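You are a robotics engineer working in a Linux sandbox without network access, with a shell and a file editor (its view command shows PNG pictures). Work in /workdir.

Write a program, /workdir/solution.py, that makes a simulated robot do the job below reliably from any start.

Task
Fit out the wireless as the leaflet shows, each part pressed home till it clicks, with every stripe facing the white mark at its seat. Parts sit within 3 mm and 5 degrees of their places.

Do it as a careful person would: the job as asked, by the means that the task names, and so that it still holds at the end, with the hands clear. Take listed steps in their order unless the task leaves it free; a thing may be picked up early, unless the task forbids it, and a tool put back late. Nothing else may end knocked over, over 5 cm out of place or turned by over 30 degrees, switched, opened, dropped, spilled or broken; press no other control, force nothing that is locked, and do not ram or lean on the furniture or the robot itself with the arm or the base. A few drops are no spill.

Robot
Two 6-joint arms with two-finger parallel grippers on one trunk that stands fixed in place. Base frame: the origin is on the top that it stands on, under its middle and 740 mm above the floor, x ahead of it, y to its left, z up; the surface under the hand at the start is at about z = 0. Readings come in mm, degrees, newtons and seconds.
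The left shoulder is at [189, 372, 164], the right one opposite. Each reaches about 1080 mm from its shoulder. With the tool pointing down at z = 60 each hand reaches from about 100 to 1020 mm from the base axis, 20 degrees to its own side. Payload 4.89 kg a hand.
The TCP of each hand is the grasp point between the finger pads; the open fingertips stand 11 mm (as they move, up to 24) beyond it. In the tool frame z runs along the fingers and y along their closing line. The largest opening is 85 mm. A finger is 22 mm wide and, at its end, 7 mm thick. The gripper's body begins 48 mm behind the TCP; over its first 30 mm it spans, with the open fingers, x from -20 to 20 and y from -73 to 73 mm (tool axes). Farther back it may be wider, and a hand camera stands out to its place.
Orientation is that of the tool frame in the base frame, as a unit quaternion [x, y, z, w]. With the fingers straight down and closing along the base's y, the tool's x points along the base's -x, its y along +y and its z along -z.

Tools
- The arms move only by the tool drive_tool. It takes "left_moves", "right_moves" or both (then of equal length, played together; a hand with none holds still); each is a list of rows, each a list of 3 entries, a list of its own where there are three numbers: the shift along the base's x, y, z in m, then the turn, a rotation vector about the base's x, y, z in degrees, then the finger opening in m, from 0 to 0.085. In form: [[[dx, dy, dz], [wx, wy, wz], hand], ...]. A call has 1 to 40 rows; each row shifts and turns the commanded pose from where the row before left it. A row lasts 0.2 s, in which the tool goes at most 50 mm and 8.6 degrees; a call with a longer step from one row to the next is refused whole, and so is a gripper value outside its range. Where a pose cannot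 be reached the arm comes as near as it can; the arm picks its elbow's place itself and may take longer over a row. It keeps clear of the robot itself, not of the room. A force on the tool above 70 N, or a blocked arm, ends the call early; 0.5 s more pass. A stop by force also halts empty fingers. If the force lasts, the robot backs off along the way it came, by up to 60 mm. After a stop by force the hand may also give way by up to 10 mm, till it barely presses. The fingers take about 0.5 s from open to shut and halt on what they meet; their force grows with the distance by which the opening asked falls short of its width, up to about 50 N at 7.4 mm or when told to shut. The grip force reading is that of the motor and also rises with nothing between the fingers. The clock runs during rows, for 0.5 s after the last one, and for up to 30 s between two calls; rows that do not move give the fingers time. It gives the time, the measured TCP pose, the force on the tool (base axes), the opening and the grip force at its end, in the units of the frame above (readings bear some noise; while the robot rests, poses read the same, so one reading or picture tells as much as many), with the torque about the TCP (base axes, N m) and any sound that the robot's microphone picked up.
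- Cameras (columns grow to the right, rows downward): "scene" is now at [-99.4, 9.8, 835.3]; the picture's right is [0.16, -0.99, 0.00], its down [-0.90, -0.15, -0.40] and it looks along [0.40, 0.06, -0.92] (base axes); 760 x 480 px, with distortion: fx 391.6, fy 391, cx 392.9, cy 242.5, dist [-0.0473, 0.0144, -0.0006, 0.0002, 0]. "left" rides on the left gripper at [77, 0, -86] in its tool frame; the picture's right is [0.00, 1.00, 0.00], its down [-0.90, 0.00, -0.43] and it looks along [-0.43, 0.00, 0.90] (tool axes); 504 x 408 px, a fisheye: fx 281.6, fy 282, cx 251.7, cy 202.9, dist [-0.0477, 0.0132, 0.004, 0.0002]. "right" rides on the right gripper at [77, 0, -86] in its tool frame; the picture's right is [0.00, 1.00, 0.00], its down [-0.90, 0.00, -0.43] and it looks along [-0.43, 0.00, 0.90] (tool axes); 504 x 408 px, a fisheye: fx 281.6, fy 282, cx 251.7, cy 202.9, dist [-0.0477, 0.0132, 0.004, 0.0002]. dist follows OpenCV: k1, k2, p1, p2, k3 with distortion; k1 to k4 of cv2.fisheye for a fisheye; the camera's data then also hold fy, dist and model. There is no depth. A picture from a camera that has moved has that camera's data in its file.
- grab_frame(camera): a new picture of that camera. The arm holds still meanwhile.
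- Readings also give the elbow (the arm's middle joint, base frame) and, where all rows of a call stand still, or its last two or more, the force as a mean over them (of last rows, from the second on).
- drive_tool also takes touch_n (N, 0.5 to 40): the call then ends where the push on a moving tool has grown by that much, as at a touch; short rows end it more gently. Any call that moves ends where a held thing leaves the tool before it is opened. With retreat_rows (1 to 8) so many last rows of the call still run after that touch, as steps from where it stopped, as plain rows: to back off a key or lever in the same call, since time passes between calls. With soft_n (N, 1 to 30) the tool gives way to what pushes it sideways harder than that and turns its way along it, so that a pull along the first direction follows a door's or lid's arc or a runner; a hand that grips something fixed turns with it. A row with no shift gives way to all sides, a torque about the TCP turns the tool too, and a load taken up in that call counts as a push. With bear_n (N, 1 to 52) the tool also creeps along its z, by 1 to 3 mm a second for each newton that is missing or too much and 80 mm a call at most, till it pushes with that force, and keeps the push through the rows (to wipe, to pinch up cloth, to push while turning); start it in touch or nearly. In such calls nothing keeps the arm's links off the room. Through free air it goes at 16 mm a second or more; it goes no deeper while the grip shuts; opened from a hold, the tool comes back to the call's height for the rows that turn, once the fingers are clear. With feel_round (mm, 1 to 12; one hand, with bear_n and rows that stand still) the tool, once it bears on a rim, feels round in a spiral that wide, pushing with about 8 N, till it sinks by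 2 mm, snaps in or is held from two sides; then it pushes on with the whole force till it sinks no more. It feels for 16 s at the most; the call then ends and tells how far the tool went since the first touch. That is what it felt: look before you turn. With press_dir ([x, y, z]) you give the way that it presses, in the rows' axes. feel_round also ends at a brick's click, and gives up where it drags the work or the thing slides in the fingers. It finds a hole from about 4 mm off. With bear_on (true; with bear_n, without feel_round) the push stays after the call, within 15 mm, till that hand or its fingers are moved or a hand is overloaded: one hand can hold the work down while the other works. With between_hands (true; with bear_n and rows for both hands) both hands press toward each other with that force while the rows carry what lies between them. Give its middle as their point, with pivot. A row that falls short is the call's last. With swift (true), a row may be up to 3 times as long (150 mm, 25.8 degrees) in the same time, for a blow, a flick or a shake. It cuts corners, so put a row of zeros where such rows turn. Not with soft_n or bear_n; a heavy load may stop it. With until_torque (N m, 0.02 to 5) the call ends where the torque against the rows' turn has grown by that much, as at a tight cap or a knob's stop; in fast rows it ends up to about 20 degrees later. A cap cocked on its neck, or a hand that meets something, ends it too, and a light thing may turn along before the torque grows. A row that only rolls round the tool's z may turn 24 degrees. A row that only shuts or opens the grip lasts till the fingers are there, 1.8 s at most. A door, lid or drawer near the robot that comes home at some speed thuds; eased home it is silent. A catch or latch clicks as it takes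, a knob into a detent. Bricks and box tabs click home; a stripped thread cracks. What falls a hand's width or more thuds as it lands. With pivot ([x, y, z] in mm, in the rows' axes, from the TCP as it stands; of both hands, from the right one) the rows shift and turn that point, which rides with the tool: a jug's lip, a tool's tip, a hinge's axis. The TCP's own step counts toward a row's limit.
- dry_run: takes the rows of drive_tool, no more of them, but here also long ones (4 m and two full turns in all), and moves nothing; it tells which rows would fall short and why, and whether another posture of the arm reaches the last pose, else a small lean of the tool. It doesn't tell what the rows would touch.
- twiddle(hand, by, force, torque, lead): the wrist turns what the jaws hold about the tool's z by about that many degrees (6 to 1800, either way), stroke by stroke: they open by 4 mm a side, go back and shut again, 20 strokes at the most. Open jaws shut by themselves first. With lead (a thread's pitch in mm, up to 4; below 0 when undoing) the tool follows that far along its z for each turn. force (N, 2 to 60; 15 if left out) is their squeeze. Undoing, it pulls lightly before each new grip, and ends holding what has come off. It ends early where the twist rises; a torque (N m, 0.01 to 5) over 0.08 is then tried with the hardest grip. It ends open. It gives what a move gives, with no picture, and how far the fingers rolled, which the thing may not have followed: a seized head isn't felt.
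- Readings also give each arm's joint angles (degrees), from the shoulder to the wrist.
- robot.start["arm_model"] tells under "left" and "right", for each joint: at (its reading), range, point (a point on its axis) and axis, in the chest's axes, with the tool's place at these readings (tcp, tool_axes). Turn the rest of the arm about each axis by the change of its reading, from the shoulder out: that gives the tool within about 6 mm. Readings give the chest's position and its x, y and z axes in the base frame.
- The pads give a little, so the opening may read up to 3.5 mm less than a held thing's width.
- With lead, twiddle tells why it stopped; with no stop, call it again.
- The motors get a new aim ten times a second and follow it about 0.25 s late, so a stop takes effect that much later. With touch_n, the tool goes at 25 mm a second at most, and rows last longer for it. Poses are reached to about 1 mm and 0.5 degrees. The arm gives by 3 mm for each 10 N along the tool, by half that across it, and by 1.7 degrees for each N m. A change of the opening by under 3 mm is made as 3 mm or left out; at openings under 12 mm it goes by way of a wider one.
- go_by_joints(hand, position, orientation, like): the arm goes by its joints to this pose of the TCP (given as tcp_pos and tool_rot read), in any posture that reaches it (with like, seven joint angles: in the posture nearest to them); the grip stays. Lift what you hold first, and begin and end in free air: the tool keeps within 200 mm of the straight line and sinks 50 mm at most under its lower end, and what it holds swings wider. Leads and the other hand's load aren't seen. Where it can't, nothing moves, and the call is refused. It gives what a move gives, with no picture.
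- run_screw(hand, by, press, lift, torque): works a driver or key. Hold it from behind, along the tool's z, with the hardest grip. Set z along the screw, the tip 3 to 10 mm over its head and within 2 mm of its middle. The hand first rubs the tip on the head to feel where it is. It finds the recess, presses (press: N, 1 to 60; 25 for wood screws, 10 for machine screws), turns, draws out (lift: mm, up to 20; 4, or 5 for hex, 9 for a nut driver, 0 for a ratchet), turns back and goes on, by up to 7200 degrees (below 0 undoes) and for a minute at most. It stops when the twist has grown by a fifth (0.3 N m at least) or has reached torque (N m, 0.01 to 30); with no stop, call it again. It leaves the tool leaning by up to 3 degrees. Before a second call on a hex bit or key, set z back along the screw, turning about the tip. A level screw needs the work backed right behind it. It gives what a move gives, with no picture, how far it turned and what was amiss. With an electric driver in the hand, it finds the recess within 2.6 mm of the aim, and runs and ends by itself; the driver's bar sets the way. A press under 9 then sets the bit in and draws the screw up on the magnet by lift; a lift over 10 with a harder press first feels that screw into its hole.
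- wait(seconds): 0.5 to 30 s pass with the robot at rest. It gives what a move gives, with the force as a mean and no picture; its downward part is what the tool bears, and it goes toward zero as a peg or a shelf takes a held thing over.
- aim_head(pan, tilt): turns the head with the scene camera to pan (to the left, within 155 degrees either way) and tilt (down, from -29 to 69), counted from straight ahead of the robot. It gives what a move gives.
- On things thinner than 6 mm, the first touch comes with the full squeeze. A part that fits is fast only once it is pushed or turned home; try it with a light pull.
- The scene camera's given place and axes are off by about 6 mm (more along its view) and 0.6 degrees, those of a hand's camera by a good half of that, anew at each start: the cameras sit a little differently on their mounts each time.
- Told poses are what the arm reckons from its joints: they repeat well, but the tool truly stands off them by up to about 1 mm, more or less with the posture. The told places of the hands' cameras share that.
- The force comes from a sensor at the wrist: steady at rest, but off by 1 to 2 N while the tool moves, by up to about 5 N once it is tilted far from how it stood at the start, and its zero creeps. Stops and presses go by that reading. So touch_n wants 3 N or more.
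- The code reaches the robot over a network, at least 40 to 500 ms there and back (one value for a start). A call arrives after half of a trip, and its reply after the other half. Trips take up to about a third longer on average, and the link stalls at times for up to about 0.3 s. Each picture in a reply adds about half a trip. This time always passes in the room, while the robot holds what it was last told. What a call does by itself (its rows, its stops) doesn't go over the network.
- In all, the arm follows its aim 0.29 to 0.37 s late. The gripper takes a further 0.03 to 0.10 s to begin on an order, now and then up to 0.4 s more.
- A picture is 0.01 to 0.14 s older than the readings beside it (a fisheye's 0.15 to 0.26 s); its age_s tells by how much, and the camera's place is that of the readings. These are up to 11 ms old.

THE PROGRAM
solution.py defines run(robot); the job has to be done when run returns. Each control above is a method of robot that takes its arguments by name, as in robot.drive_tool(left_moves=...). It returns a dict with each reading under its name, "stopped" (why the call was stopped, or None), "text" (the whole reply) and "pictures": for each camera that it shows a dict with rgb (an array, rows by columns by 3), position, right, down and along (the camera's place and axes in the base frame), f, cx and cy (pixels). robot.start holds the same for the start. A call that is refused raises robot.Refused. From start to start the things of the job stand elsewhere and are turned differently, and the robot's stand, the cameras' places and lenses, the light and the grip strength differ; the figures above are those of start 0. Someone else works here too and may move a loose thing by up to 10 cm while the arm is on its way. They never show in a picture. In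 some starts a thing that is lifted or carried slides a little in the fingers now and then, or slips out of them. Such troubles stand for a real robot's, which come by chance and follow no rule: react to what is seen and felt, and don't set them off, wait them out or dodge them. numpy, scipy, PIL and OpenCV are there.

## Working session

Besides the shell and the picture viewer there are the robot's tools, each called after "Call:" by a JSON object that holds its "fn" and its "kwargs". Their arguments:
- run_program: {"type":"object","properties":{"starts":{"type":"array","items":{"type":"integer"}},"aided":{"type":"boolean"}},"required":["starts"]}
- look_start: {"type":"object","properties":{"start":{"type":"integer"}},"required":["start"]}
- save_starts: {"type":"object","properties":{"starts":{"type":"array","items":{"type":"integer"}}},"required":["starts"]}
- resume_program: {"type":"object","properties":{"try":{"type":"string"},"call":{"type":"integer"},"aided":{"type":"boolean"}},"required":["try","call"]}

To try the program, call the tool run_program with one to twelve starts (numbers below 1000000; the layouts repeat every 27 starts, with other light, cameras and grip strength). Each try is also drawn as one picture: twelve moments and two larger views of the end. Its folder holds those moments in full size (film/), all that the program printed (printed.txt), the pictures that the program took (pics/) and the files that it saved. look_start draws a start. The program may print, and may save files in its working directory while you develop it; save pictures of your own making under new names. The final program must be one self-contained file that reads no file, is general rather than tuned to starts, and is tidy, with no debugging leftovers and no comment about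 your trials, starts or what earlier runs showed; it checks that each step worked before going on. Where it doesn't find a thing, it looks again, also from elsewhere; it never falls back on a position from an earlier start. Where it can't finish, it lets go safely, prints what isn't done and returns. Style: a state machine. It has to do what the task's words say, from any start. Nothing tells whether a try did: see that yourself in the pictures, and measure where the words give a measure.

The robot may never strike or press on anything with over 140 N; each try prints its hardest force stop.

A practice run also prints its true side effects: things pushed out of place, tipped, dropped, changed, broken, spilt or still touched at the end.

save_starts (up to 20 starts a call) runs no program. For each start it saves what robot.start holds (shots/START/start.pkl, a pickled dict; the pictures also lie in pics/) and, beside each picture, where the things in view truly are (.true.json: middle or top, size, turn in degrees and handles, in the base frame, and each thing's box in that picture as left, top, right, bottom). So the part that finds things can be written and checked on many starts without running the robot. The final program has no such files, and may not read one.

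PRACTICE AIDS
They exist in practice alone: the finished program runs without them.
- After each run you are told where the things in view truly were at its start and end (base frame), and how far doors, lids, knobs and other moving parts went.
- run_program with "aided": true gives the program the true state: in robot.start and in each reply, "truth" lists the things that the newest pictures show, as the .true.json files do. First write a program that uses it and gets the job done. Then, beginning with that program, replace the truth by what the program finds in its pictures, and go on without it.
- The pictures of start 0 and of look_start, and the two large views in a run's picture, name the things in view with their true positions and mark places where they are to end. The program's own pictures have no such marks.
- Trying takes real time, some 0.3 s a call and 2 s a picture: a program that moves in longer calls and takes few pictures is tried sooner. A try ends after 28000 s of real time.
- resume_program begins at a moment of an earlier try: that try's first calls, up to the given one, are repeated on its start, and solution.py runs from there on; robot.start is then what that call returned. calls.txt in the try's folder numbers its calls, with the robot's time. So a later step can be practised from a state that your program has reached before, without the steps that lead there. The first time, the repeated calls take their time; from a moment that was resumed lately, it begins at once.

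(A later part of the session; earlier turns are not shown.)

```bash
cd /workdir && cat src/m_job.py
```

```text
# ---------------------------------------------------------------- the job

@dataclass
class Step:
    """A part and its seat, as the leaflet shows them."""
    kind: Kind
    place: str
    foot: tuple  # where the part's foot ends, in the case's frame
    entry: float  # how far above that it first meets its seat
    fetches: Part = None  # if the step is only to bring this part nearer

    @property
    def seat(self):
        return shift(self.foot)


def plug_step(kind, place, socket):
    return Step(kind, place, (*SOCKETS[socket], SOCKET_TOP - BASE_LOW), BASE_LOW)


STEPS = [plug_step(RED, "V1", 0), plug_step(GOLD, "V2", 1), plug_step(GREY, "V3", 2),
         plug_step(BLUE, "V5", 4), plug_step(CLEAR, "V4", 3),
         plug_step(GREEN, "LONG", 5), plug_step(ORANGE, "MEDIUM", 6),
         Step(CAN, "LONG", (*SOCKETS[5], PLATE), 67), Step(CAN, "MEDIUM", (*SOCKETS[6], PLATE), 67),
         Step(DIAL, "its shaft", (*SHAFTS[0], 54), 12),
         Step(KNOB, "VOLUME", (*SHAFTS[1], 54), 12), Step(KNOB, "TONE", (*SHAFTS[2], 54), 12)]
MOST_TROUBLES = 10  # for one step
IN_SEAT = 4.5  # a part that comes this near to its seat has surely gone in
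MAYBE_IN_SEAT = 9.5  # one that is stopped up to here may have, if it has slid down in the fingers
DETENT = 1.5  # how far above its seat a part stands before the click
KEY_PLAY = 15.7  # how far a plug turns to each side in its socket before the click
KEY_DOUBT = 1.5  # how far off the feel of one end of that play may be


class Job:
    """The state machine: each state is a method that returns the next one."""

    def __init__(self, robot):
        self.bench = Bench()
        self.body = Body(robot, self.bench)
        self.lookout = Lookout(self.body, self.bench)
        self.bench.parts = [Part(step.kind) for step in STEPS]
        self.to_do, self.done, self.fetched = list(STEPS), [], []
        self.step = self.part = self.hold = self.arm = self.grip = None
        self.last_seen = self.seat_tool = self.free_force = self.trouble = self.stuck = None
        self.only_moving = self.surely_in = self.has_swung = False
        self.troubles = self.searches = self.moves = self.misses = 0
        self.empty_places, self.fallen = [], set()  # places where a part was not; kinds that may rest in any way

    def run(self):
        state = self.start
        while state:
            try:
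                state = state()
            except (Trouble, self.body.robot.Refused) as trouble:
                print(f"{state.__name__}: {trouble}")
                self.troubles += 1
                if isinstance(trouble, Lost):
                    self.lose_part()
                self.trouble, self.stuck = trouble, state
                state = self.finish if self.troubles > MOST_TROUBLES + 5 else self.recover

    # -- getting to know the bench

    def start(self):
        for arm in self.body.arms:
            self.bench.make_room_for(arm.balls()[0])
            self.body.glide(arm, shift(Z * (SURVEY_HEIGHT - arm.pose[2, 3])) @ arm.pose)
        return self.survey

    def survey(self):
        bench = self.bench
        views = self.lookout.tour()
        score, (x, y, yaw) = Map(views, PLATE, WHOLE_BENCH, 5).best(CASE_PATTERN, 15, np.arange(0, 360, 8))
        if score < 0.5:
            raise Trouble("the case was not found")
        bench.case = upright([x, y, 0], yaw)
        bench.find_fixtures(views, FIXTURES[:1])
        bench.unexplored = bench.unexplored[LEAFLET in bench.fixtures:]
        views += self.lookout.calibrate()
        bench.find_fixtures(views, FIXTURES)
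        bench.find_parts(views, WITHIN_REACH, bench.parts)
        bench.unexplored = bench.unexplored[:-1]
        return self.plan_ahead

    def plan_ahead(self):
        """Seated valves may bar an arm's swing; a part that would then be hard to reach is fetched first."""
        bench, arms = self.bench, self.body.arms
        for arm in arms:
            arm.find_stop([solid for step in STEPS for solid in step.kind.solids(bench.case @ step.seat)])
        for step, part in zip(STEPS, bench.parts):
            if part.pose is not None and part not in self.fetched and max(arm.stop for arm in arms) > JOINT_LOW[0]:
                above = frame(part.middle, -Z) @ spins([0, 90])
                if not any(arm.at_ease(arm.reach(above), 8).any() for arm in arms):
                    self.to_do.insert(0, replace(step, fetches=part))
                    self.fetched.append(part)
        return self.next_step

    def next_step(self):
        if not self.to_do:
            return self.finish
        self.step = step = self.to_do.pop(0)
        self.troubles = self.searches = self.moves = self.misses = 0
        self.empty_places, self.has_swung = [], False
        self.body.forget_shunned()
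        self.body.left.caution = self.body.right.caution = 0.0
        if step.kind is CAN and not step.fetches and step.place not in [coil.place for coil in self.done]:
            return self.next_step
        seat = transform(self.bench.case, step.foot)
        self.part = step.fetches or min((part for part in self.bench.loose_parts() if part.kind is step.kind),
                                        key=lambda part: part.distance(seat) + 2000 * (part.pose is None))
        self.last_seen = seat if self.part.pose is None else self.part.middle
        return self.approach

    def lose_part(self):
        if self.part.pose is not None:
            self.last_seen = self.part.middle
            self.empty_places.append(cylinder(shift(self.last_seen), -30, 30, 25))
        self.part.pose = None

    def note_fall(self, point):
        """The part may have come to rest in any way, somewhere round this point."""
        self.part.pose = self.part.seat = self.hold = None
        self.last_seen, self.searches = point, 0
        self.fallen.add(self.part.kind)

    def search(self):
        """Looks for the part round where it was last seen, and after that all over the bench."""
        bench, lookout, self.searches = self.bench, self.lookout, self.searches + 1
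        if self.searches % 2:
            target, area = np.append(self.last_seen[:2], PLATE), area_round(self.last_seen, 230)
            views = [lookout.view_of(target, [290])]
            self.check_case(views[0])
            bench.find_parts_near(views[0], self.last_seen, 230, self.empty_places)
            views += lookout.views_round(target, 290) if self.part.kind in self.fallen else []
        else:
            self.raise_hands()
            views, area = lookout.tour(), WITHIN_REACH
            lookout.find_case_again()
            bench.find_fixtures(views, FIXTURES)
            bench.find_parts(views, area, bench.loose_parts(), self.empty_places)
            if self.part.pose is None:
                self.fallen.add(self.part.kind)
        if self.part.kind in self.fallen:
            lookout.find_fallen(self.part, views, area, self.empty_places)
        if not self.searches % 2:
            self.empty_places = []
            if self.part.pose is None:
                raise Trouble(f"the {self.part.kind.name} was not found")
        return self.approach

    def check_case(self, view):
        """Makes sure of the case's place. Returns whether it is where it was."""
        stayed = self.lookout.case_stayed(view, self.hold.kind.solids(self.hold.place) if self.hold else ())
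        if not stayed:
            self.lookout.find_case_again()
        return stayed

    # -- picking up

    @property
    def hover(self):
        """How far above its seat a part clears all that stands on the case."""
        tops = [part.seat[2, 3] + part.kind.length for part in self.bench.parts if part.seat is not None]
        return max(tops + [SOCKET_TOP + 20]) + 32 - self.step.foot[2]

    def seatings(self, arm, held, width, any_yaw, gap=2.0):
        """Tool poses that seat a part which is held so, and the cost of each."""
        tools = self.bench.case @ self.step.seat @ spins(range(0, 360, 10) if any_yaw else [0]) @ inverse(held)
        return tools, seat_costs(arm, self.bench, tools, width, self.hover, gap)

    def can_seat(self, arm, grip, any_yaw, gap=2.0):
        """Whether the arm can seat a part that it holds so, even if that turns out to be turned a little."""
        helds = inverse(grip.tool) @ spins([0] if any_yaw else [0, -6, 6])
        return all(np.isfinite(self.seatings(arm, held, grip.width, any_yaw, gap)[1]).any() for held in helds)

    def plan_pick(self):
        """An arm and a grip that lead on to the seat, or else ones that bring the part into the open."""
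        part, kind, arms = self.part, self.part.kind, self.body.arms
        best = partial(plan_pick, bench=self.bench, part=part, favoured=self.grip)
        if self.step.fetches or part.mouth_unknown or part.toppled:
            plan = None
        elif kind.lies:
            givers = [arm for arm in arms if self.can_seat(arm.other, top_grip(kind, 0), True)]
            plan = givers and best(givers, grips=pick_grips(kind, True, self.has_swung))
        else:
            seats, grips = partial(self.can_seat, any_yaw=not kind.striped), pick_grips(kind, True)
            plan = best(arms, grips=grips, useful=partial(seats, gap=6.0)) or best(arms, grips=grips, useful=seats)
        self.only_moving = not plan
        if plan:
            return plan
        grips = turning_grips(part) if part.toppled else pick_grips(kind, False)
        for gap in (2.0, -1.5, -5.0):
            plan = plan or best(arms, grips=grips, least_gap=gap)
        if not plan:
            self.body.forget_shunned()
            raise Lost(f"no grip on the {kind.name}")
        return plan

    def go_over_part(self):
        """Brings a hand over the part, for the best grip to which there is a way."""
        for _ in range(4):
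            self.arm, self.grip = self.plan_pick()
            goal = self.part.pose @ self.grip.tool
            self.body.set_opening(self.arm, self.grip.opening)
            with contextlib.suppress(NoWay):
                return self.body.travel(self.arm, goal @ shift(-Z * APPROACH), rest=3, then=goal)
        raise NoWay(f"no free way to the {self.part.kind.name}")

    def approach(self):
        """Has a close look at the part from where its grip begins; in case of doubt, also from above."""
        bench, part = self.bench, self.part
        if part.pose is None:
            return self.search
        if part.mouth_unknown and not (self.step.fetches or part.astray):
            self.lookout.find_mouth(part)
        self.go_over_part()
        view = self.body.look(self.arm)
        if part not in bench.find_parts_near(view, part.middle) or not part.shows_in(view, SURELY):
            if part not in bench.find_parts_near(self.lookout.view_of(part.middle, [280]), part.middle):
                raise Lost(f"the {part.kind.name} is not where it was")
            self.go_over_part()
        return self.grasp

    def grasp(self):
        body, part, kind = self.body, self.part, self.part.kind
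        was_only_moving = self.only_moving
        arm, grip = self.plan_pick()
        goal = part.pose @ grip.tool
        above = goal @ shift(-Z * APPROACH)
        move, rotvec = np.linalg.norm(difference(arm.pose, above), axis=1)
        if arm is not self.arm or move > 45 or rotvec > 35 or self.only_moving > was_only_moving:
            self.moves += 1
            if self.moves > 3:
                self.moves = 0
                raise Trouble(f"the {kind.name} is seen at another place each time")
            return self.approach
        body.set_opening(arm, grip.opening)
        body.glide(arm, above)
        body.glide(arm, goal @ shift(-Z * 45), rest=1)
        if body.feel(arm, goal, 6) and np.linalg.norm(arm.pose[:3, 3] - goal[:3, 3]) > 3:
            self.miss(arm, goal, f"a finger met something beside the {kind.name}")
        self.hold = take(body, arm, kind, grip, not kind.lies)
        if self.hold is None:
            self.miss(arm, goal, f"the fingers missed the {kind.name}")
        self.last_seen, part.pose = part.middle, None
        body.glide(arm, above, rest=3)
        if self.look_at_hold() < PLAINLY and kind.lies:
            body.glide(arm, shift(Z * 50) @ above)
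            return self.find_in_hand
        return self.carry_on()

    def miss(self, arm, goal, why):
        """A grip has failed: it is not tried again, and each third time the part is looked for elsewhere."""
        arm.shunned.append(joint_angles(arm.hand, goal)[0])
        self.misses += 1
        raise Trouble(why) if self.misses % 3 else Lost(why)

    def carry_on(self):
        """The state that comes next for a part in the hand."""
        hold = self.hold
        if self.only_moving:
            return self.lay_down
        if not hold.kind.lies:
            return self.come_over_seat
        if not hold.from_top:
            return self.pass_to_top
        return self.measure if angle_between(hold.pose[:3, 2], -Z) < 15 else self.pass_back

    def look_at_hold(self):
        """Has the hand's own camera tell how it holds the part. Returns how plainly it shows."""
        hold, view = self.hold, self.body.look(self.hold.arm)
        if hold.kind.lies:
            return hold.refit([view], (1, 1, 4, 3, 3), np.outer([-12, 12, -24, 24], Z))
        score = hold.refit([view], (1.5, 1.5, 0.7, 0.5, 0.5), np.outer([-6, 6], hold.pose[0, :3]))
        if hold.kind is DIAL:
            hold.pose = inverse(hold.arm.pose) @ dial_turned(view, hold.place)[0]
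        return score

    def find_in_hand(self):
        axis = self.hold.pose[:3, 2]
        find_in_hand(self.body, self.hold)
        self.has_swung |= angle_between(self.hold.pose[:3, 2], axis) > 20
        return self.carry_on()

    # -- from hand to hand

    def pass_part(self, grips, to_top):
        giver = self.hold.arm
        self.hold = pass_on(self.body, self.hold, grips, to_top)
        self.body.glide(giver, giver.pose @ shift(-Z * APPROACH), rest=1)

    def pass_to_top(self):
        """The other hand takes the part by its top; if the stripe is known, so that it can seat it."""
        hold, taker = self.hold, self.hold.arm.other
        side = bearing(inverse(hold.pose)[:3, 2])
        grips = [top_grip(hold.kind, side + roll) for roll in range(0, 360, 30)]
        for grip, roll in zip(grips, range(0, 360, 30)):
            grip.cost = 4 * abs(np.cos(np.radians(roll)))
        if hold.stripe_known:
            grips = [grip for grip in grips if self.can_seat(taker, grip, False)]
        self.pass_part(grips, True)
        return self.measure

    def pass_back(self):
        """The other hand takes the part by its foot, so that it can be taken anew or laid down."""
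        kind, ways = self.hold.kind, itertools.product(range(0, 360, 30), (False, True))
        self.pass_part([cross_grip(kind, foot_height(kind), side, flip) for side, flip in ways], False)
        return self.lay_down if self.only_moving or self.troubles > MOST_TROUBLES else self.pass_to_top

    def measure(self):
        measure(self.body, self.hold)
        return self.come_over_seat

    def lay_down(self):
        """Lays the part on free wood."""
        body, hold, arm = self.body, self.hold, self.hold.arm
        if hold.from_top and hold.kind.lies:
            return self.pass_back
        places = plan_resting(arm, self.bench, hold.kind, hold.pose)
        body.travel_to_any((arm, shift(Z * APPROACH) @ place @ inverse(hold.pose)) for place in places)
        body.feel(arm, shift(-Z * (APPROACH + 6)) @ arm.pose, 4)
        self.part.pose, self.hold = hold.kind.resting(*hold.kind.place_of(hold.place)), None
        self.part.mouth_known = False
        let_go(body, arm, 16)
        body.glide(arm, arm.pose @ shift(-Z * APPROACH))
        body.forget_shunned()
        self.troubles += 1
        if self.step.fetches or self.troubles > MOST_TROUBLES:
            return self.next_step
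        if not hold.kind.lies:
            self.note_fall(self.part.middle)
        return self.approach

    # -- seating

    def come_over_seat(self):
        body, hold, arm = self.body, self.hold, self.hold.arm
        tools, costs = self.seatings(arm, hold.pose, hold.width, not hold.kind.striped)
        if not np.isfinite(costs).any():
            self.troubles += 1
            return self.pass_back if hold.kind.lies else self.lay_down
        self.seat_tool = inverse(self.bench.case) @ tools[costs.argmin()]
        body.travel(arm, self.over_seat(self.hover), rest=3, then=self.over_seat(0))
        if not self.check_case(body.look(arm)):
            self.troubles += 1
            return self.come_over_seat if self.troubles <= MOST_TROUBLES else self.recover
        return self.lower

    def over_seat(self, height):
        return shift(Z * height) @ self.bench.case @ self.seat_tool

    def height_over_seat(self):
        return self.hold.arm.pose[2, 3] - self.over_seat(0)[2, 3]

    def lower(self):
        """Lowers the part by feel till it stands in its seat."""
        body, arm, name, entry = self.body, self.hold.arm, self.hold.kind.name, self.step.entry
        if body.feel(arm, self.over_seat(entry + 12), 7):
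            raise Trouble(f"the {name} met something above its seat")
        body.run_rows(arm, [], rest=1)
        if not self.lookout.case_stayed(body.look(arm), self.hold.kind.solids(self.hold.place)) and self.troubles < 2:
            raise Trouble("the case is not where it was")
        body.settle(arm, self.over_seat(entry + 12))
        body.heard, self.free_force, self.surely_in = "", arm.force, False
        for _ in range(3):
            height = self.height_over_seat()
            body.feel(arm, shift(-Z * (height + 4)) @ arm.pose, 5)
            print('touch at', round(self.height_over_seat(), 1), arm.force, body.heard)  # DEV
            if body.clicked() or not IN_SEAT < self.height_over_seat() < height - 1:
                break
        if body.clicked():
            return self.press
        on_rim = self.height_over_seat() > (MAYBE_IN_SEAT if self.hold.kind.lies else IN_SEAT)
        return self.feel_round if on_rim else self.align

    def feel_round(self):
        """Feels for the seat round where the part has met its rim."""
        body, arm, height = self.body, self.hold.arm, self.height_over_seat()
        body.run_rows(arm, [], rest=3, bear_n=10, feel_round=6, press_dir=[0, 0, -1])
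        print('felt', round(self.height_over_seat(), 1), np.round(arm.pose[:2, 3] - self.over_seat(0)[:2, 3], 1), body.heard)  # DEV
        if body.clicked():
            return self.press
        if self.hold.kind is CAN and self.height_over_seat() > self.step.entry - 5:
            self.only_moving = True  # it may be the wrong way up, so it is laid down and looked at anew
        if self.height_over_seat() > MAYBE_IN_SEAT:
            raise Trouble(f"the {self.hold.kind.name} does not go in")
        self.surely_in = self.height_over_seat() < height - 5
        return self.align

    def align(self):
        """Turns the stripe to the mark; after the click that can't be done."""
        self.surely_in |= self.height_over_seat() < IN_SEAT or self.hold.kind is CAN
        if self.hold.kind.striped:
            self.body.ease_off(self.hold.arm, self.free_force)
            return self.centre_key if self.hold.kind.plugs else self.turn_dial
        return self.press

    def centre_key(self):
        """Feels how far the plug's key lets it turn to each side, and turns it to the middle of that play."""
        body, arm = self.body, self.hold.arm
        axis, start, solids = transform(self.bench.case, self.step.foot), arm.pose, self.bench.solids()
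        axis[:2] += (arm.pose - self.over_seat(0))[:2, 3]

        def turned():
            return difference(start, arm.pose)[1][2]

        middles, middle = [], 0.0
        for way in (1, -1):
            turns = spins(middle + way * np.array([0, 7, 14, 21]))
            q = joint_angles(arm.hand, shift(axis) @ turns @ shift(-axis) @ start)
            if not np.all(np.ptp(q, 0) < 60) or not arm.fits(q, solids, 1.0, hand_balls(arm.width)).all():
                continue
            if not body.swivel(arm, axis, middle + 9 * way - turned(), 3.0, rest=1, until_torque=0.3):
                body.swivel(arm, axis, -4 * way, rest=2)
            if body.swivel(arm, axis, 15 * way, 0.4, rest=1, until_torque=0.3):
                raise Trouble(f"the {self.hold.kind.name}'s key is not in its keyway")
            middles.append(turned() - way * KEY_PLAY)
            middle, self.surely_in = np.mean(middles), True
            print('key', round(turned(), 1), np.round(arm.force - self.free_force, 1))  # DEV
        print('keymid', round(middle, 1))  # DEV
        if middles and np.ptp(middles) > 9:
            raise Trouble(f"the {self.hold.kind.name} has turned in the fingers")
        doubt = KEY_DOUBT / max(len(middles), 1)
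        body.swivel(arm, axis, middle - np.clip(middle, -doubt, doubt) - turned(), rest=3)
        return self.press

    def bear_on_skirt(self):
        """Takes the dial anew with the fingertips on its skirt; if it slid under the push, it would also roll."""
        body, hold, arm = self.body, self.hold, self.hold.arm
        place = hold.place
        place[2, 3] = self.step.foot[2] + DETENT
        lowest = bounds(place_balls(arm.pose, hand_balls(hold.width)))[0][0, 2]
        let_go(body, arm, 6)
        body.run_rows(arm, [(Z * (place[2, 3] + SKIRT - 1 - lowest) / 3, np.zeros(3))] * 3, rest=1)
        body.set_opening(arm, 0)
        hold.pose = inverse(arm.pose) @ place
        arm.load = hold.kind.balls(hold.pose)
        print('skirt', round(lowest - place[2, 3] - SKIRT, 1), np.round(arm.force - self.free_force, 1), body.heard)  # DEV

    def turn_dial(self):
        """Turns the dial on its shaft till the hand's camera shows its stripe at the mark."""
        if self.surely_in:
            self.bear_on_skirt()
        for _ in range(4):
            self.look_at_hold()
            off = wrap(bearing(self.bench.case[:3, 0]) - bearing(self.hold.place[:3, 0]))
            print('align', round(off, 1))  # DEV
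            if abs(off) < 1.2 or self.body.clicked():
                return self.press
            self.body.swivel(self.hold.arm, self.hold.place[:3, 3], off, rest=3)
        raise Trouble("the dial does not turn to its mark")

    def press(self):
        """Presses the part home and lets it go."""
        body, arm = self.body, self.hold.arm
        if not body.push_home(arm, self.free_force, 2.5) and not self.surely_in:
            raise Shifted(f"the {self.hold.kind.name} does not click")
        self.part.seat, self.hold, self.arm = self.step.seat, None, arm
        let_go(body, arm, RELEASE)
        body.glide(arm, shift(Z * 85) @ arm.pose, rest=1)
        return self.inspect if body.clicked() else self.tamp

    def tamp(self):
        """Presses on the top of a part that stands in its seat, with the fingers shut."""
        body, arm, kind = self.body, self.arm, self.part.kind
        tools, costs = self.seatings(arm, inverse(frame(Z * (kind.length + fingertip(0) + 12), -Z)), 0, True)
        above = tools[costs.argmin()]
        body.set_opening(arm, 0)
        body.travel(arm, shift(Z * 40) @ above)
        body.feel(arm, shift(-Z * 18) @ above, 5)
        body.push_home(arm, self.free_force, 6.0)
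        body.glide(arm, shift(Z * 60) @ above)
        body.set_opening(arm, 40)
        return self.inspect

    def inspect(self):
        """Checks the click, the seat and the stripe. A part that has neither clicked nor shows there has fallen."""
        name, turned = self.part.kind.name, self.look_at_seat()
        if not self.body.clicked():
            if turned is None:
                self.note_fall(transform(self.bench.case, self.step.foot))
                raise Trouble(f"the {name} is not in its seat")
            print(f"Not done: the {name} has not clicked at {self.step.place}")
        if turned is not None and abs(turned) > 5:
            print(f"Not done: the {name}'s stripe is {abs(turned):.0f} degrees off its mark")
        self.done.append(self.step)
        return self.plan_ahead

    def look_at_seat(self):
        """Looks at the seated part, if possible from the side of its mark.

        Returns by how much its stripe is off the mark, or None if no view shows the part there.
        """
        kind, part = self.part.kind, self.part
        for sides in ((0, -20, 20), (-50, 50), (120, 180, 240)):
            pose = self.bench.case @ part.seat
            leans = (50, 40, 25) if kind.lies else (10, 20, 30)
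            sights = np.concatenate([leaning(lean, bearing(-pose[:3, 1]) + np.array(sides)) for lean in leans])
            try:
                view = self.lookout.view_of(transform(pose, Z * min(35, kind.length)), [190, 230], sights,
                                            np.repeat([0, 300, 900], len(sides)))
            except NoWay:
                continue
            self.check_case(view)
            pose = self.bench.case @ part.seat
            fitted, share = fit_outline(kind, [(view, WORLD)], pose, (1, 1, 3, 1, 1))
            print('inspect', kind.name, round(share, 2), np.round((inverse(pose) @ fitted)[:3, 3], 1), round(stripe_off(kind, view, fitted), 1))  # DEV
            if share > 0.3:
                return stripe_off(kind, view, fitted)
        return None

    # -- when something goes wrong, and at the end

    def raise_hands(self):
        """Draws each hand that stands low back along its fingers, or straight up from the case."""
        for arm in self.body.arms:
            if solid_gap(arm.balls()[:, ALL_LINKS:], self.bench.solids())[0] < TRANSIT_GAP:
                near_case = case_solids(self.bench.case)[0].distance(arm.pose[:3, 3] * [1, 1, 0]) < 0
                self.body.glide(arm, shift(Z * self.hover if near_case else -arm.pose[:3, 2] * APPROACH) @ arm.pose)

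    def recover(self):
        body, hold = self.body, self.hold
        body.run_rows(body.left, [], rest=2)
        if hold and not len(hold.arm.load):
            self.note_fall(hold.kind.middle(hold.place))
        for arm in body.arms:
            if self.stuck in (self.measure, self.find_in_hand):  # the next look is to have another background
                arm.shunned.append(arm.q)
            if arm.opening == 0 and not (self.hold and self.hold.arm is arm):
                let_go(body, arm, 12 if arm.width > 10 else 40)
        if self.step is None:
            return self.survey if self.troubles <= MOST_TROUBLES else self.finish
        self.raise_hands()
        if self.hold is None and self.troubles > MOST_TROUBLES:
            return self.next_step
        if self.part.seat is not None:
            return self.inspect if body.clicked() else self.tamp
        if self.hold is None:
            return self.approach
        if isinstance(self.trouble, Shifted) and self.troubles <= MOST_TROUBLES:
            return self.find_in_hand if hold.kind.lies else self.lay_down
        fell_short = any(arm.caution for arm in body.arms)
        no_pass = isinstance(self.trouble, NoWay) and self.stuck == self.pass_to_top and not fell_short
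        if self.troubles > MOST_TROUBLES or self.troubles % 3 == 0 or no_pass:
            return self.lay_down
        if not hold.kind.lies:
            self.look_at_hold()
        return self.carry_on()

    def finish(self):
        """Sets down what is still held, takes the hands clear and tells what is not done."""
        try:
            if self.hold:
                arm, self.hold = self.hold.arm, None
                self.body.feel(arm, shift(-Z * arm.pose[2, 3]) @ arm.pose, 4)
                let_go(self.body, arm, 16)
            self.raise_hands()
            for arm in self.body.arms:
                with contextlib.suppress(NoWay):
                    self.body.travel(arm, shift(Z * max(SURVEY_HEIGHT - arm.pose[2, 3], 0)) @ arm.pose)
        except (Trouble, self.body.robot.Refused) as trouble:
            print(f"finish: {trouble}")
        for step in STEPS:
            if step not in self.done:
                print(f"Not done: {step.kind.name} at {step.place}")
        return None


def run(robot):
    Job(robot).run()
```

```bash
cd /workdir && cat src/h_parts.py && cat dev/findset.py && cat /tmp/t/cl2.py; cat /tmp/t/fs0.txt
```

```text
# ---------------------------------------------------------------- the parts

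BASE_RADIUS, BASE_LOW, BASE_HIGH, STRIPE_RADIUS = 15.0, 14.0, 34.0, 16.0
BASE = [(0, 4), (3, 4), (3, 10.5), (BASE_LOW, 10.5), (BASE_LOW, BASE_RADIUS), (BASE_HIGH, BASE_RADIUS)]
BASE_RIMS = [(BASE_LOW, BASE_RADIUS, -1), (BASE_HIGH, BASE_RADIUS, 0)]


@dataclass(eq=False)
class Kind:
    """A kind of part. Its frame stands at its foot, with z to its top and the stripe toward -y."""
    name: str
    colour: str
    outline: list  # height and radius, from the foot up
    rims: list  # height, radius and the way that the face beside it looks (0 for a change of colour)
    hold: float  # height of the TCP when it is held from above
    lean: float = 90.0  # of its axis above the level, as it rests on the bench
    striped: bool = True
    bore: float = 0.0  # radius of the opening in its foot
    side_lean: float = 0.0  # of a standing kind that has fallen on its side

    def __post_init__(self):
        self.heights, self.radii = np.array(self.outline, float).T
        self.length, self.radius = self.heights[-1], self.radii.max()
        self.plugs, self.lies = self.outline[:len(BASE)] == BASE, self.lean < 45
        self.crown = self.heights[self.radii > 4.5][-1]  # where its body ends, below any cap

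    def radius_at(self, height):
        return np.interp(height, self.heights + 1e-6 * np.arange(len(self.heights)), self.radii, 0, 0)

    def width_at(self, low, high):
        """Its greatest width between two heights."""
        return 2 * self.radius_at(np.linspace(low, high, 16)).max()

    def resting(self, x, y, yaw, slope=0.0):
        """Its pose on the bench, with its middle over x, y and its top (or its x) toward yaw and raised by slope."""
        if not self.lies and not slope:
            return upright([x, y, 0], yaw)
        lean = np.radians(self.lean + slope)
        axis = heading(yaw) * np.cos(lean) + Z * np.sin(lean)
        rise = np.max(self.radii * np.cos(lean) - (self.heights - self.length / 2) * np.sin(lean))
        return frame([x, y, rise], axis, np.cross(axis, heading(yaw + 90))) @ shift(-Z * self.length / 2)

    def middle(self, pose):
        return transform(pose, Z * self.length / 2)

    def place_of(self, pose):
        """Its x, y and yaw, as resting() takes them."""
        return [*self.middle(pose)[:2], bearing(pose[:3, 2 if self.lies else 0])]

    def askew(self, pose):
        """By how much its axis leans otherwise than when it rests as usual."""
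        return abs(90 - angle_between(pose[:3, 2], Z) - self.lean)

    def end_for_end(self, pose):
        return pose @ shift(Z * self.length) @ turn(X * 180)

    @cached_property
    def slabs(self):
        """Cylinders (low, high, radius) that hold it."""
        cuts = [0.0]
        for height in np.arange(1.0, self.length):
            if np.ptp(self.radius_at(np.arange(cuts[-1] + 0.5, height + 1))) > 3 and height - cuts[-1] > 3:
                cuts.append(height)
        cuts.append(self.length)
        return [(low, high, self.width_at(low + 0.5, high - 0.5) / 2) for low, high in zip(cuts, cuts[1:])]

    def solids(self, pose):
        return [cylinder(pose, *slab) for slab in self.slabs]

    def balls(self, pose):
        """Balls that fill it."""
        heights = np.linspace(min(12, self.length / 2), max(self.length - 12, self.length / 2), 6)
        radii = [self.width_at(height - 8, height + 8) / 2 + 1 for height in heights]
        return np.column_stack([transform(pose, heights[:, None] * Z), radii])

    @cached_property
    def skin(self):
        """Points all over it and at its middle, as balls of no size."""
        heights = np.linspace(0, self.length, 8)
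        rings = [*self.outline, *zip(heights, self.radius_at(heights)), (self.length / 2, 0)]
        return np.concatenate([np.insert(ring(radius, 12), [2, 2], [z, 0], 1) for z, radius in rings])

    @cached_property
    def fillings(self):
        """Points well inside it, with the colours that they show in; clear glass only pales what is behind it."""
        def inside(low, high):
            heights = np.linspace(low, high, 4)
            return np.concatenate([np.insert(ring(0.65 * self.radius_at(z), 5), [2, 2], [z, 0], 1) for z in heights])

        base = [(inside(BASE_LOW + 4, BASE_HIGH - 6), "black grey" if self is CLEAR else "black")] * self.plugs
        return base + [(inside(BASE_HIGH + 8 if self.plugs else 4, self.crown - 6), self.colour)] * (self is not CLEAR)

    def cover(self, low, high, inset=2.5):
        """Points within its side view between two heights, counted from its middle."""
        points = patch((low + inset, high - inset), (-24, 24), 3)
        return points[np.abs(points[:, 1]) < self.radius_at(points[:, 0]) - inset] - [self.length / 2, 0]

    def flanks(self, low, high, beyond=5.0):
        heights = np.arange(low, high, 4)
        radii = self.radius_at(heights) + beyond
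        return np.concatenate([np.stack([heights, side * radii], 1) for side in (-1, 1)]) - [self.length / 2, 0]

    @cached_property
    def pattern(self):
        """How it looks on a map."""
        if not self.lies:
            inside = np.concatenate([ring(share * self.radius, 12) for share in (0.3, 0.5, 0.8)])
            around = np.concatenate([ring(self.radius + 5), ring(self.radius + 12)])
            mark = patch((0, 0), (-4, -13), 1.5) if self.striped else inside
            return [(inside, self.colour, 0.8 if self.striped else 0.5), (mark, DARK + " gold grey", 0.5),
                    (around, self.colour, -0.8)]
        low, half = BASE_HIGH if self.plugs else 0.0, self.length / 2
        around = np.concatenate([self.flanks(low + 2, self.crown), patch((self.crown + 5 - half,) * 2, (-10, 10))])
        if not self.plugs:
            around = np.concatenate([around, patch((-5 - half,) * 2, (-16, 16))])
            return [(self.cover(0, self.crown), self.colour, 1.0), (around, self.colour + " black", -0.6)]
        return [(self.cover(low, self.crown), self.colour, 0.6), (around, self.colour, -0.4),
                (self.cover(BASE_LOW, BASE_HIGH), "black", 0.4), (self.flanks(BASE_LOW, BASE_HIGH), "black", -0.15)]

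    def edges(self, eye):
        """Points on the edges that an eye (in its frame) sees, and the way along the edge at each."""
        away, side = np.hypot(eye[0], eye[1]), bearing(eye)
        heights = np.arange(BASE_LOW + 2 if self.plugs else 2, self.crown - 1, 2.5)
        radii = self.radius_at(heights)
        slopes = self.radius_at(heights + 0.5) - self.radius_at(heights - 0.5)
        cosines = (radii + slopes * (eye[2] - heights)) / away
        keep = (np.abs(cosines) < 0.9) & (np.abs(slopes) < 1.2)
        points, ways = [], []
        from_side = self.lies or away > 1.5 * abs(eye[2])
        for sign in (-1, 1) if from_side else ():
            out = heading(side + sign * np.degrees(np.arccos(cosines[keep])))
            points.append(out * radii[keep, None] + Z * heights[keep, None])
            ways.append(out * slopes[keep, None] + Z)
        for height, radius, facing in self.rims:
            out = heading(side + np.arange(0, 360, 10))
            near = (out @ eye - radius) / away
            seen = (near > 0) != (facing * (eye[2] - height) > 0)
            out = out[seen & ((np.abs(near) > 0.35) | (not from_side))]
            points.append(out * radius + Z * height)
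            ways.append(np.cross(Z, out))
        if self.bore and eye[2] < -0.2 * away:
            out = heading(np.arange(0, 360, 10.0))
            points.append(out * self.bore)
            ways.append(np.cross(Z, out))
        return np.concatenate(points), np.concatenate(ways)


def valve(name, colour, bulb, cap, hold, lean):
    top = bulb[-1][0]
    return Kind(name, colour, BASE + bulb + [(top, 3.3), (top + 7, 3.3)] * cap, BASE_RIMS, hold, lean)


def coil(name, colour):
    return Kind(name, colour, BASE + [(34, 14.2), (62, 14.2), (66, 13.5)], BASE_RIMS + [(66, 13.5, 1)], 67, -3)


RED = valve("red valve", "red", [(34, 14.7), (74, 14.7), (79, 13.2), (82, 10.3), (84, 5)], True, 80, -1)
GOLD = valve("gold valve", "gold", [(34, 14.7), (82, 14.7), (87, 13.2), (90, 10.3), (92, 5)], True, 88, -1)
GREY = valve("grey valve", PALE, [(34, 14.6), (66, 18.2), (73, 18.3), (78, 16.8), (84, 12.3), (87, 11.7),
                                  (96, 11.5), (98, 9), (99, 5)], True, 83, 3)
BLUE = valve("blue valve", "blue", [(34, 14.3), (66, 17.7), (76, 18.1), (80, 17), (86, 12), (89, 11.3),
                                    (99, 11.2), (102, 7)], False, 84, 3)
CLEAR = valve("clear valve", PALE, [(34, 14.3), (72, 19.3), (85, 19.6), (89, 18), (95, 13), (98, 12),
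                                    (109, 11.8), (112, 7)], False, 92, 5)
GREEN, ORANGE = coil("green coil", "green"), coil("orange coil", "orange")
CAN = Kind("can", PALE, [(0, 22), (73, 22), (75, 21)], [(0, 22, -1), (0, 22, 0), (74.5, 21.5, 1), (74.5, 21.5, 0)],
           75, 0, striped=False, bore=20.0)
SKIRT = 3.0
DIAL = Kind("dial", "cream", [(0, 24), (SKIRT, 24), (SKIRT, 14.6), (21, 14.6)],
            [(0, 24, -1), (SKIRT, 24, 1), (21, 14.6, 1)], 29, side_lean=-27.0)
KNOB = Kind("knob", "brown", [(0, 13), (18, 13)], [(0, 13, -1), (18, 13, 1)], 28, striped=False)

SURELY, PLAINLY, FAINTLY = 0.6, 0.53, 0.42  # scores of a part's fit to pictures
RESTING_SLACK = {True: (1.2, 6, 6, 8, 2), False: (5, 5, 0.2, 0.2, 0.2)}  # for lying and for standing parts


def fit_outline(kind, sightings, guess, slack, reach=3.0):
    """Fits the part's edges to views, each given with the pose of the frame that the part is fixed in.

    The slack is how far the guess may be off along its axes and about its x and y. Returns the pose in that
    frame and the share of the edge points that found an edge.
    """
    pivot = shift(Z * kind.length / 2)
    pose, moved, share = guess, np.zeros(5), 0.0
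    offsets = np.linspace(-3, 3, 25)
    for blur in reach * np.geomspace(1, 0.01, 16):
        rows, targets, weights, hits = [], [], [], []
        for view, holder in sightings:
            place = holder @ pose
            points, ways = kind.edges(transform(inverse(place), view.eye))
            world = transform(place, points)
            pixels = view.project(world)
            distance = np.linalg.norm(world - view.eye, axis=1)
            clear = view.camera.sees(pixels, 6) & (lookup(view.blocked, pixels, cv2.INTER_NEAREST) > distance + 20)
            if clear.sum() < 8:
                continue
            points, ways, world, pixels = points[clear], ways[clear], world[clear], pixels[clear]
            normals = unit(view.project(transform(place, points + 0.1 * ways)) - pixels)[:, ::-1] * [1, -1]
            pulls = np.sum((view.project(world[:, None] + place[:3, :3].T) - pixels[:, None]) * normals[:, None], 2)
            twists = np.cross(points - pivot[:3, 3], pulls)[:, :2] * np.pi / 180
            spread = max(1.1, blur * view.camera.focal[0] / distance.mean())
            along = pixels[:, None] + normals[:, None] * (offsets * spread)[:, None]
            inner, outer = (lookup(view.colours, along + side * normals[:, None]) for side in (-0.75, 0.75))
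            strength = np.sum((outer - inner) ** 2, 2)
            votes = (strength / (1 + strength / 2500)) ** 1.5 * np.exp(-offsets ** 2 / 2) + 1e-3
            rows.append(np.concatenate([pulls, twists], 1))
            targets.append(votes @ offsets * spread / votes.sum(1) * 1.4)
            middle = strength[:, 9:16].max(1)
            weights.append(middle / (middle + 120) / spread ** 2)
            hits.append((middle > 60) & (middle > 0.7 * strength[:, 4:21].max(1)))
        if not rows:
            return guess, 0.0
        rows, targets, weights = np.concatenate(rows), np.concatenate(targets), np.concatenate(weights)
        prior = 4 / np.square(slack)
        change = np.linalg.solve(rows.T * weights @ rows + np.diag(prior), rows.T * weights @ targets - prior * moved)
        moved += change
        pose = pose @ pivot @ shift(change[:3]) @ turn([*change[3:], 0]) @ inverse(pivot)
        share = np.concatenate(hits).mean()
    return pose, share


def colour_fits(kind, sightings, poses):
    """For each of the poses, the share of the part's inside that shows in its colours."""
    fits, counts = np.zeros((2, len(poses)))
    for view, holder in sightings:
        for points, colours in kind.fillings:
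            points = place_balls(holder @ poses, points)[..., :3]
            pixels = view.project(points)
            shown = view.shows(points, pixels)
            fits += np.sum(lookup(view.layer(colours), pixels) * shown, 1)
            counts += shown.sum(1)
    return fits / np.maximum(counts, 12)


def bore_shows(sightings, pose):
    """1 if a foot that faces a view has a shaft's dark hole in its middle, -1 if it has none; else 0."""
    view, foot = min(((view, holder @ pose) for view, holder in sightings),
                     key=lambda each: unit(each[0].eye - each[1][:3, 3]) @ each[1][:3, 2])
    if unit(view.eye - foot[:3, 3]) @ foot[:3, 2] > -0.3:
        return 0
    middle, around = (lookup(view.grey, view.project(transform(foot, np.insert(points, 2, 0, 1))))
                      for points in (patch((-2, 2), (-2, 2), 1), ring(7)))
    return 1 if middle.min() < np.median(around) - 0.3 else -1


def fit_and_score(kind, sightings, guess, slack):
    """How plainly the sightings show the part near the guess, and its pose."""
    pose, share = fit_outline(kind, sightings, guess, slack, reach=4.0)
    if kind.plugs:
        return 0.7 * share + 0.3 * colour_fits(kind, sightings, pose[None])[0], pose
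    return share + (0 if kind.lies else 0.15 * bore_shows(sightings, pose)), pose


def best_fit(kind, sightings, guesses, slack):
    """The best score and pose from the first of the guesses, which is favoured, and the likeliest others."""
    guesses = np.array(guesses)
    others = guesses[1:][np.argsort(-colour_fits(kind, sightings, guesses)[1:])[:10]]
    fits = [fit_and_score(kind, sightings, guess, slack) for guess in [guesses[0], *others]]
    return max([fits[0]] + [(score - 0.03, pose) for score, pose in fits[1:]], key=lambda fit: fit[0])


def fit_resting(kind, views, guess):
    """The pose of a part on the bench, from a guess that may be some way off along its axis."""
    sightings = [(view, np.eye(4)) for view in views]
    fits = [fit_outline(kind, sightings, guess @ shift(Z * along), RESTING_SLACK[kind.lies])
            for along in ((0, -6, 6) if kind.lies else (0,))]
    return max(fits, key=lambda fit: fit[1])


def mouth_darkness(view, pose):
    """How much darker than the wood a can's foot end looks."""
    disc = np.column_stack([np.concatenate([ring(8, 8), ring(14, 12)]), np.zeros(20)])
    return -np.median(lookup(view.tones, view.project(transform(pose, disc)))[:, 0])


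def shows_anode(view, pose):
    """Whether a pale valve is darker along its middle than at its flanks, as only the clear one is."""
    def shade(offsets):
        return np.median(lookup(view.tones, view.project(middle + np.outer(offsets, side)[:, None]))[..., 0])

    middle = transform(pose, np.arange(56, 78, 2.0)[:, None] * Z)
    side = unit(np.cross(view.eye - pose[:3, 3], pose[:3, 2]))
    return shade([-2, 0, 2]) - shade([-13, -10, 10, 13]) < -0.07


def shade_round(view, pose, angles):
    """The brightness of a base at these angles round its axis."""
    points = heading(angles) * STRIPE_RADIUS + np.arange(17.0, 31.5, 1.5)[:, None, None] * Z
    return np.median(lookup(view.grey, view.project(transform(pose, points))), 0)


def stripe_in(shades):
    """The index at which a stripe stands out most from shades taken a degree apart, and by how much it does."""
    core, flank = np.convolve(shades, np.ones(11) / 11, "same"), np.convolve(shades, np.ones(5) / 5, "same")
    contrast = core[15:-15] - np.maximum(flank[2:-28], flank[28:-2])
    best = 15 + contrast.argmax()
    near = np.arange(best - 13, best + 14)
    weights = np.clip(shades[near] - core[best] + 0.7 * contrast.max(), 0, 0.5 * abs(contrast.max())) + 1e-9
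    return near @ weights / weights.sum(), contrast.max()


def dial_turned(view, pose):
    """The dial's pose, turned so that its -y lies along the black stripe; and how plainly that shows."""
    stripe = np.array([[0, -r, 21.3] for r in np.arange(1.5, 13.0)] + [[0, -r, 4.0] for r in np.arange(17, 23.0)])

    def contrast(yaws, offsets, inside, outside):
        across = np.add.outer(offsets, [-outside, -inside, inside, outside])
        local = stripe + across[..., None, None] * X
        points = transform(pose, np.einsum("aij,bcdj->abcdi", spins(yaws)[:, :3, :3], local))
        a, b, c, d = np.moveaxis(lookup(view.grey, view.project(points)), 2, 0)
        return np.sqrt(np.maximum(a - b, 0) * np.maximum(d - c, 0)).mean(2).max(1)

    yaws = np.arange(0, 360, 4.0)
    plain = contrast(yaws, np.array([-1.0, 0, 1]), 0.8, 3.2)
    yaws = yaws[plain.argmax()] + np.arange(-14, 14.1, 0.5)
    fine = contrast(yaws, np.arange(-2, 2.1, 0.1), 1.1, 2.1)
    best = np.average(yaws, weights=np.maximum(fine - 0.9 * fine.max(), 1e-9))
    return pose @ turn(Z * best), plain.max()


def stripe_off(kind, view, pose):
    """By how much an upright part's stripe is seen to be turned from the pose's -y; 0 if none shows."""
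    if kind.plugs:
        index, contrast = stripe_in(shade_round(view, pose, -90 + np.arange(-45.0, 46)))
        return index - 45 if contrast > 0.3 else 0.0
    return wrap(bearing(dial_turned(view, pose)[0][:3, 0]) - bearing(pose[:3, 0])) if kind.striped else 0.0
"""findset.py : all find_in_hand triples; library use: cases()"""
exec(open('/workdir/dev/rl.py').read())
class A: pass
def cases(pats=('02[3-9]','03')):
  for d in sorted(sum([glob.glob(f'/workdir/runs/{a}*') for a in pats],[])):
    try: L,pics=rlog(d)
    except Exception: continue
    i=0
    while i+2<len(L):
        if not all(L[j]['state']=='find_in_hand' for j in range(i,i+3)): i+=1; continue
        idx=range(i,i+3); e=L[i]; i+=3; hand=e['hold'][0]; k=KN[e['step']]
        a=A(); a.pose=e['tools'][hand]; h=Hold(a,k,e['hold'][2],30,False)
        S=[(rview(L,pics,j),L[j]['tools'][hand]) for j in idx]
        T=[(tool,truth_of(L[j],k,tool[:3,3])) for j,(v,tool) in zip(idx,S)]; T=[(a,t) for a,t in T if t]
        def err(p): return np.mean([np.linalg.norm(k.middle(a@p)-t['centre'])+.5*abs(angle_between((a@p)[:3,2],Z)-t['tilt']) for a,t in T]) if T else -1
        yield d[14:],idx[0],h,S,err
if __name__=='__main__':
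  for name,i,h,S,err in cases():
    k=h.kind; g=h.swung(); sc,p=best_fit(k,S,[h.pose,*g],(4,4,6,6,6)); s0,p0=fit_and_score(k,S,h.pose,(4,4,6,6,6))
    print(name,i,k.name[:6],f'best {sc:.2f} err {err(p):.1f} swing {angle_between(p[:3,2],h.pose[:3,2]):.0f} | own {s0:.2f} err {err(p0):.1f}','<<<<' if err(p)>6 else '',flush=True)
__name__='x'
exec(open('/workdir/dev/findset.py').read())
out=[]
def visible(k,S,p):
    r=[]
    for v,tool in S:
        W=tool@p; pts=transform(W,k.edges(transform(inverse(W),v.eye))[0]); px=v.project(pts)
        r.append(v.camera.sees(px,6)&(lookup(v.blocked,px,cv2.INTER_NEAREST)>np.linalg.norm(pts-v.eye,axis=1)+20))
    return np.concatenate(r).mean()
palm=hand_balls(30)[None,-12:]
for name,i,h,S,err in cases():
    k=h.kind
    if k is not CLEAR: continue
    own=h.pose; rows=[]
    g=h.swung(); gap=ball_gap(place_balls(g,k.balls(np.eye(4))),palm); cf=colour_fits(k,S,g)
    for j in [-1]+list(np.argsort(-cf)[:45]):
        G=own if j<0 else g[j]; p,share=fit_outline(k,S,G,(4,4,6,6,6),reach=4.); c=colour_fits(k,S,p[None])[0]
        rows.append((j,.7*share+.3*c,share,c,visible(k,S,p),ball_gap(k.balls(p)[None],palm)[0],angle_between(p[:3,2],own[:3,2]),err(p),cf[j] if j>=0 else 0,gap[j]))
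    R=np.array(rows); out.append((name,i,R)); bad=R[R[:,7]>8]; b=bad[np.argsort(-bad[:,1])[:3]]
    print(name,i,'own',R[0,1:8],'rank of right',[n for n,r in enumerate(R[1:]) if r[7]<6][:3]); print(b[:,1:8])
pickle.dump(out,open('/tmp/t/cl2.pkl','wb'))
023_start45 77 green  best 0.81 err 1.9 swing 5 | own 0.81 err 1.9 
023_start46 42 grey v best 0.86 err 0.8 swing 60 | own 0.31 err 74.9 
023_start46 49 grey v best 0.92 err 1.3 swing 100 | own 0.42 err 66.6 
023_start48 66 clear  best 0.61 err 1.2 swing 1 | own 0.61 err 1.2 
023_start49 66 clear  best 0.66 err 0.9 swing 3 | own 0.66 err 0.9 
023_start50 52 blue v best 0.73 err 1.8 swing 59 | own 0.32 err 62.7 
023_start50 57 blue v best 0.90 err 1.2 swing 60 | own 0.14 err 64.0 
023_start50 133 can best 0.70 err 0.9 swing 1 | own 0.70 err 0.9 
023_start51 70 clear  best 0.68 err 3.2 swing 4 | own 0.68 err 3.2 
023_start52 67 clear  best 0.55 err 2.2 swing 4 | own 0.55 err 2.2 
023_start52 76 clear  best 0.67 err 4.2 swing 9 | own 0.67 err 4.2 
023_start52 103 orange best 0.82 err 1.7 swing 1 | own 0.82 err 1.7 
025_start53 81 can best 0.94 err 0.9 swing 52 | own 0.19 err 59.4 
026_start59 104 orange best 0.69 err 2.6 swing 3 | own 0.68 err 2.1 
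026_start60 20 red va best 0.86 err 1.2 swing 20 | own 0.44 err 9.9 
026_start61 56 grey v best 0.83 err 1.3 swing 47 | own 0.32 err 55.0 
026_start61 85 clear  best 0.78 err 2.2 swing 2 | own 0.78 err 2.2 
026_start62 66 clear  best 0.58 err 2.0 swing 4 | own 0.58 err 2.0 
026_start63 53 blue v best 0.90 err 1.5 swing 73 | own 0.35 err 59.8 
026_start63 71 clear  best 0.63 err 63.7 swing 81 | own 0.56 err 6.0 <<<<
026_start63 110 can best 0.74 err 1.6 swing 2 | own 0.74 err 1.6 
026_start64 66 clear  best 0.65 err 2.3 swing 1 | own 0.65 err 2.3 
026_start66 73 clear  best 0.66 err 1.6 swing 2 | own 0.66 err 1.6 
027_start69 65 clear  best 0.84 err 0.7 swing 0 | own 0.84 err 0.7 
028_start73 89 orange best 0.74 err 7.8 swing 8 | own 0.73 err 6.9 <<<<
028_start77 110 can best 0.70 err 1.9 swing 2 | own 0.70 err 1.9 
029_start86 89 orange best 0.73 err 3.2 swing 5 | own 0.71 err 2.5 
029_start89 65 clear  best 0.63 err 1.9 swing 1 | own 0.63 err 1.9 
030_start91 112 can best 0.60 err 1.2 swing 2 | own 0.60 err 1.2 
030_start92 170 green  best 0.77 err 1.4 swing 20 | own 0.37 err 21.9 
031_start92 21 red va best 0.89 err 1.2 swing 60 | own 0.39 err 50.2 
031_start92 119 can best 0.77 err 28.0 swing 1 | own 0.77 err 28.0 <<<<
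032_start107 30 gold v best 0.80 err 2.9 swing 75 | own 0.38 err 73.7 
032_start107 76 clear  best 0.86 err 1.9 swing 1 | own 0.86 err 1.9 
033_start114 100 can best 0.66 err 1.8 swing 1 | own 0.66 err 1.8 
033_start116 19 red va best 0.79 err 1.1 swing 75 | own 0.34 err 60.5 
033_start116 24 red va best 0.80 err 1.2 swing 63 | own 0.38 err 43.2 
033_start117 67 clear  best 0.63 err 1.1 swing 0 | own 0.63 err 1.1 
033_start117 105 can best 0.74 err 1.7 swing 1 | own 0.74 err 1.7 
033_start118 65 clear  best 0.58 err 61.0 swing 95 | own 0.56 err 1.4 <<<<
033_start120 68 clear  best 0.56 err 0.7 swing 2 | own 0.56 err 0.7 
```

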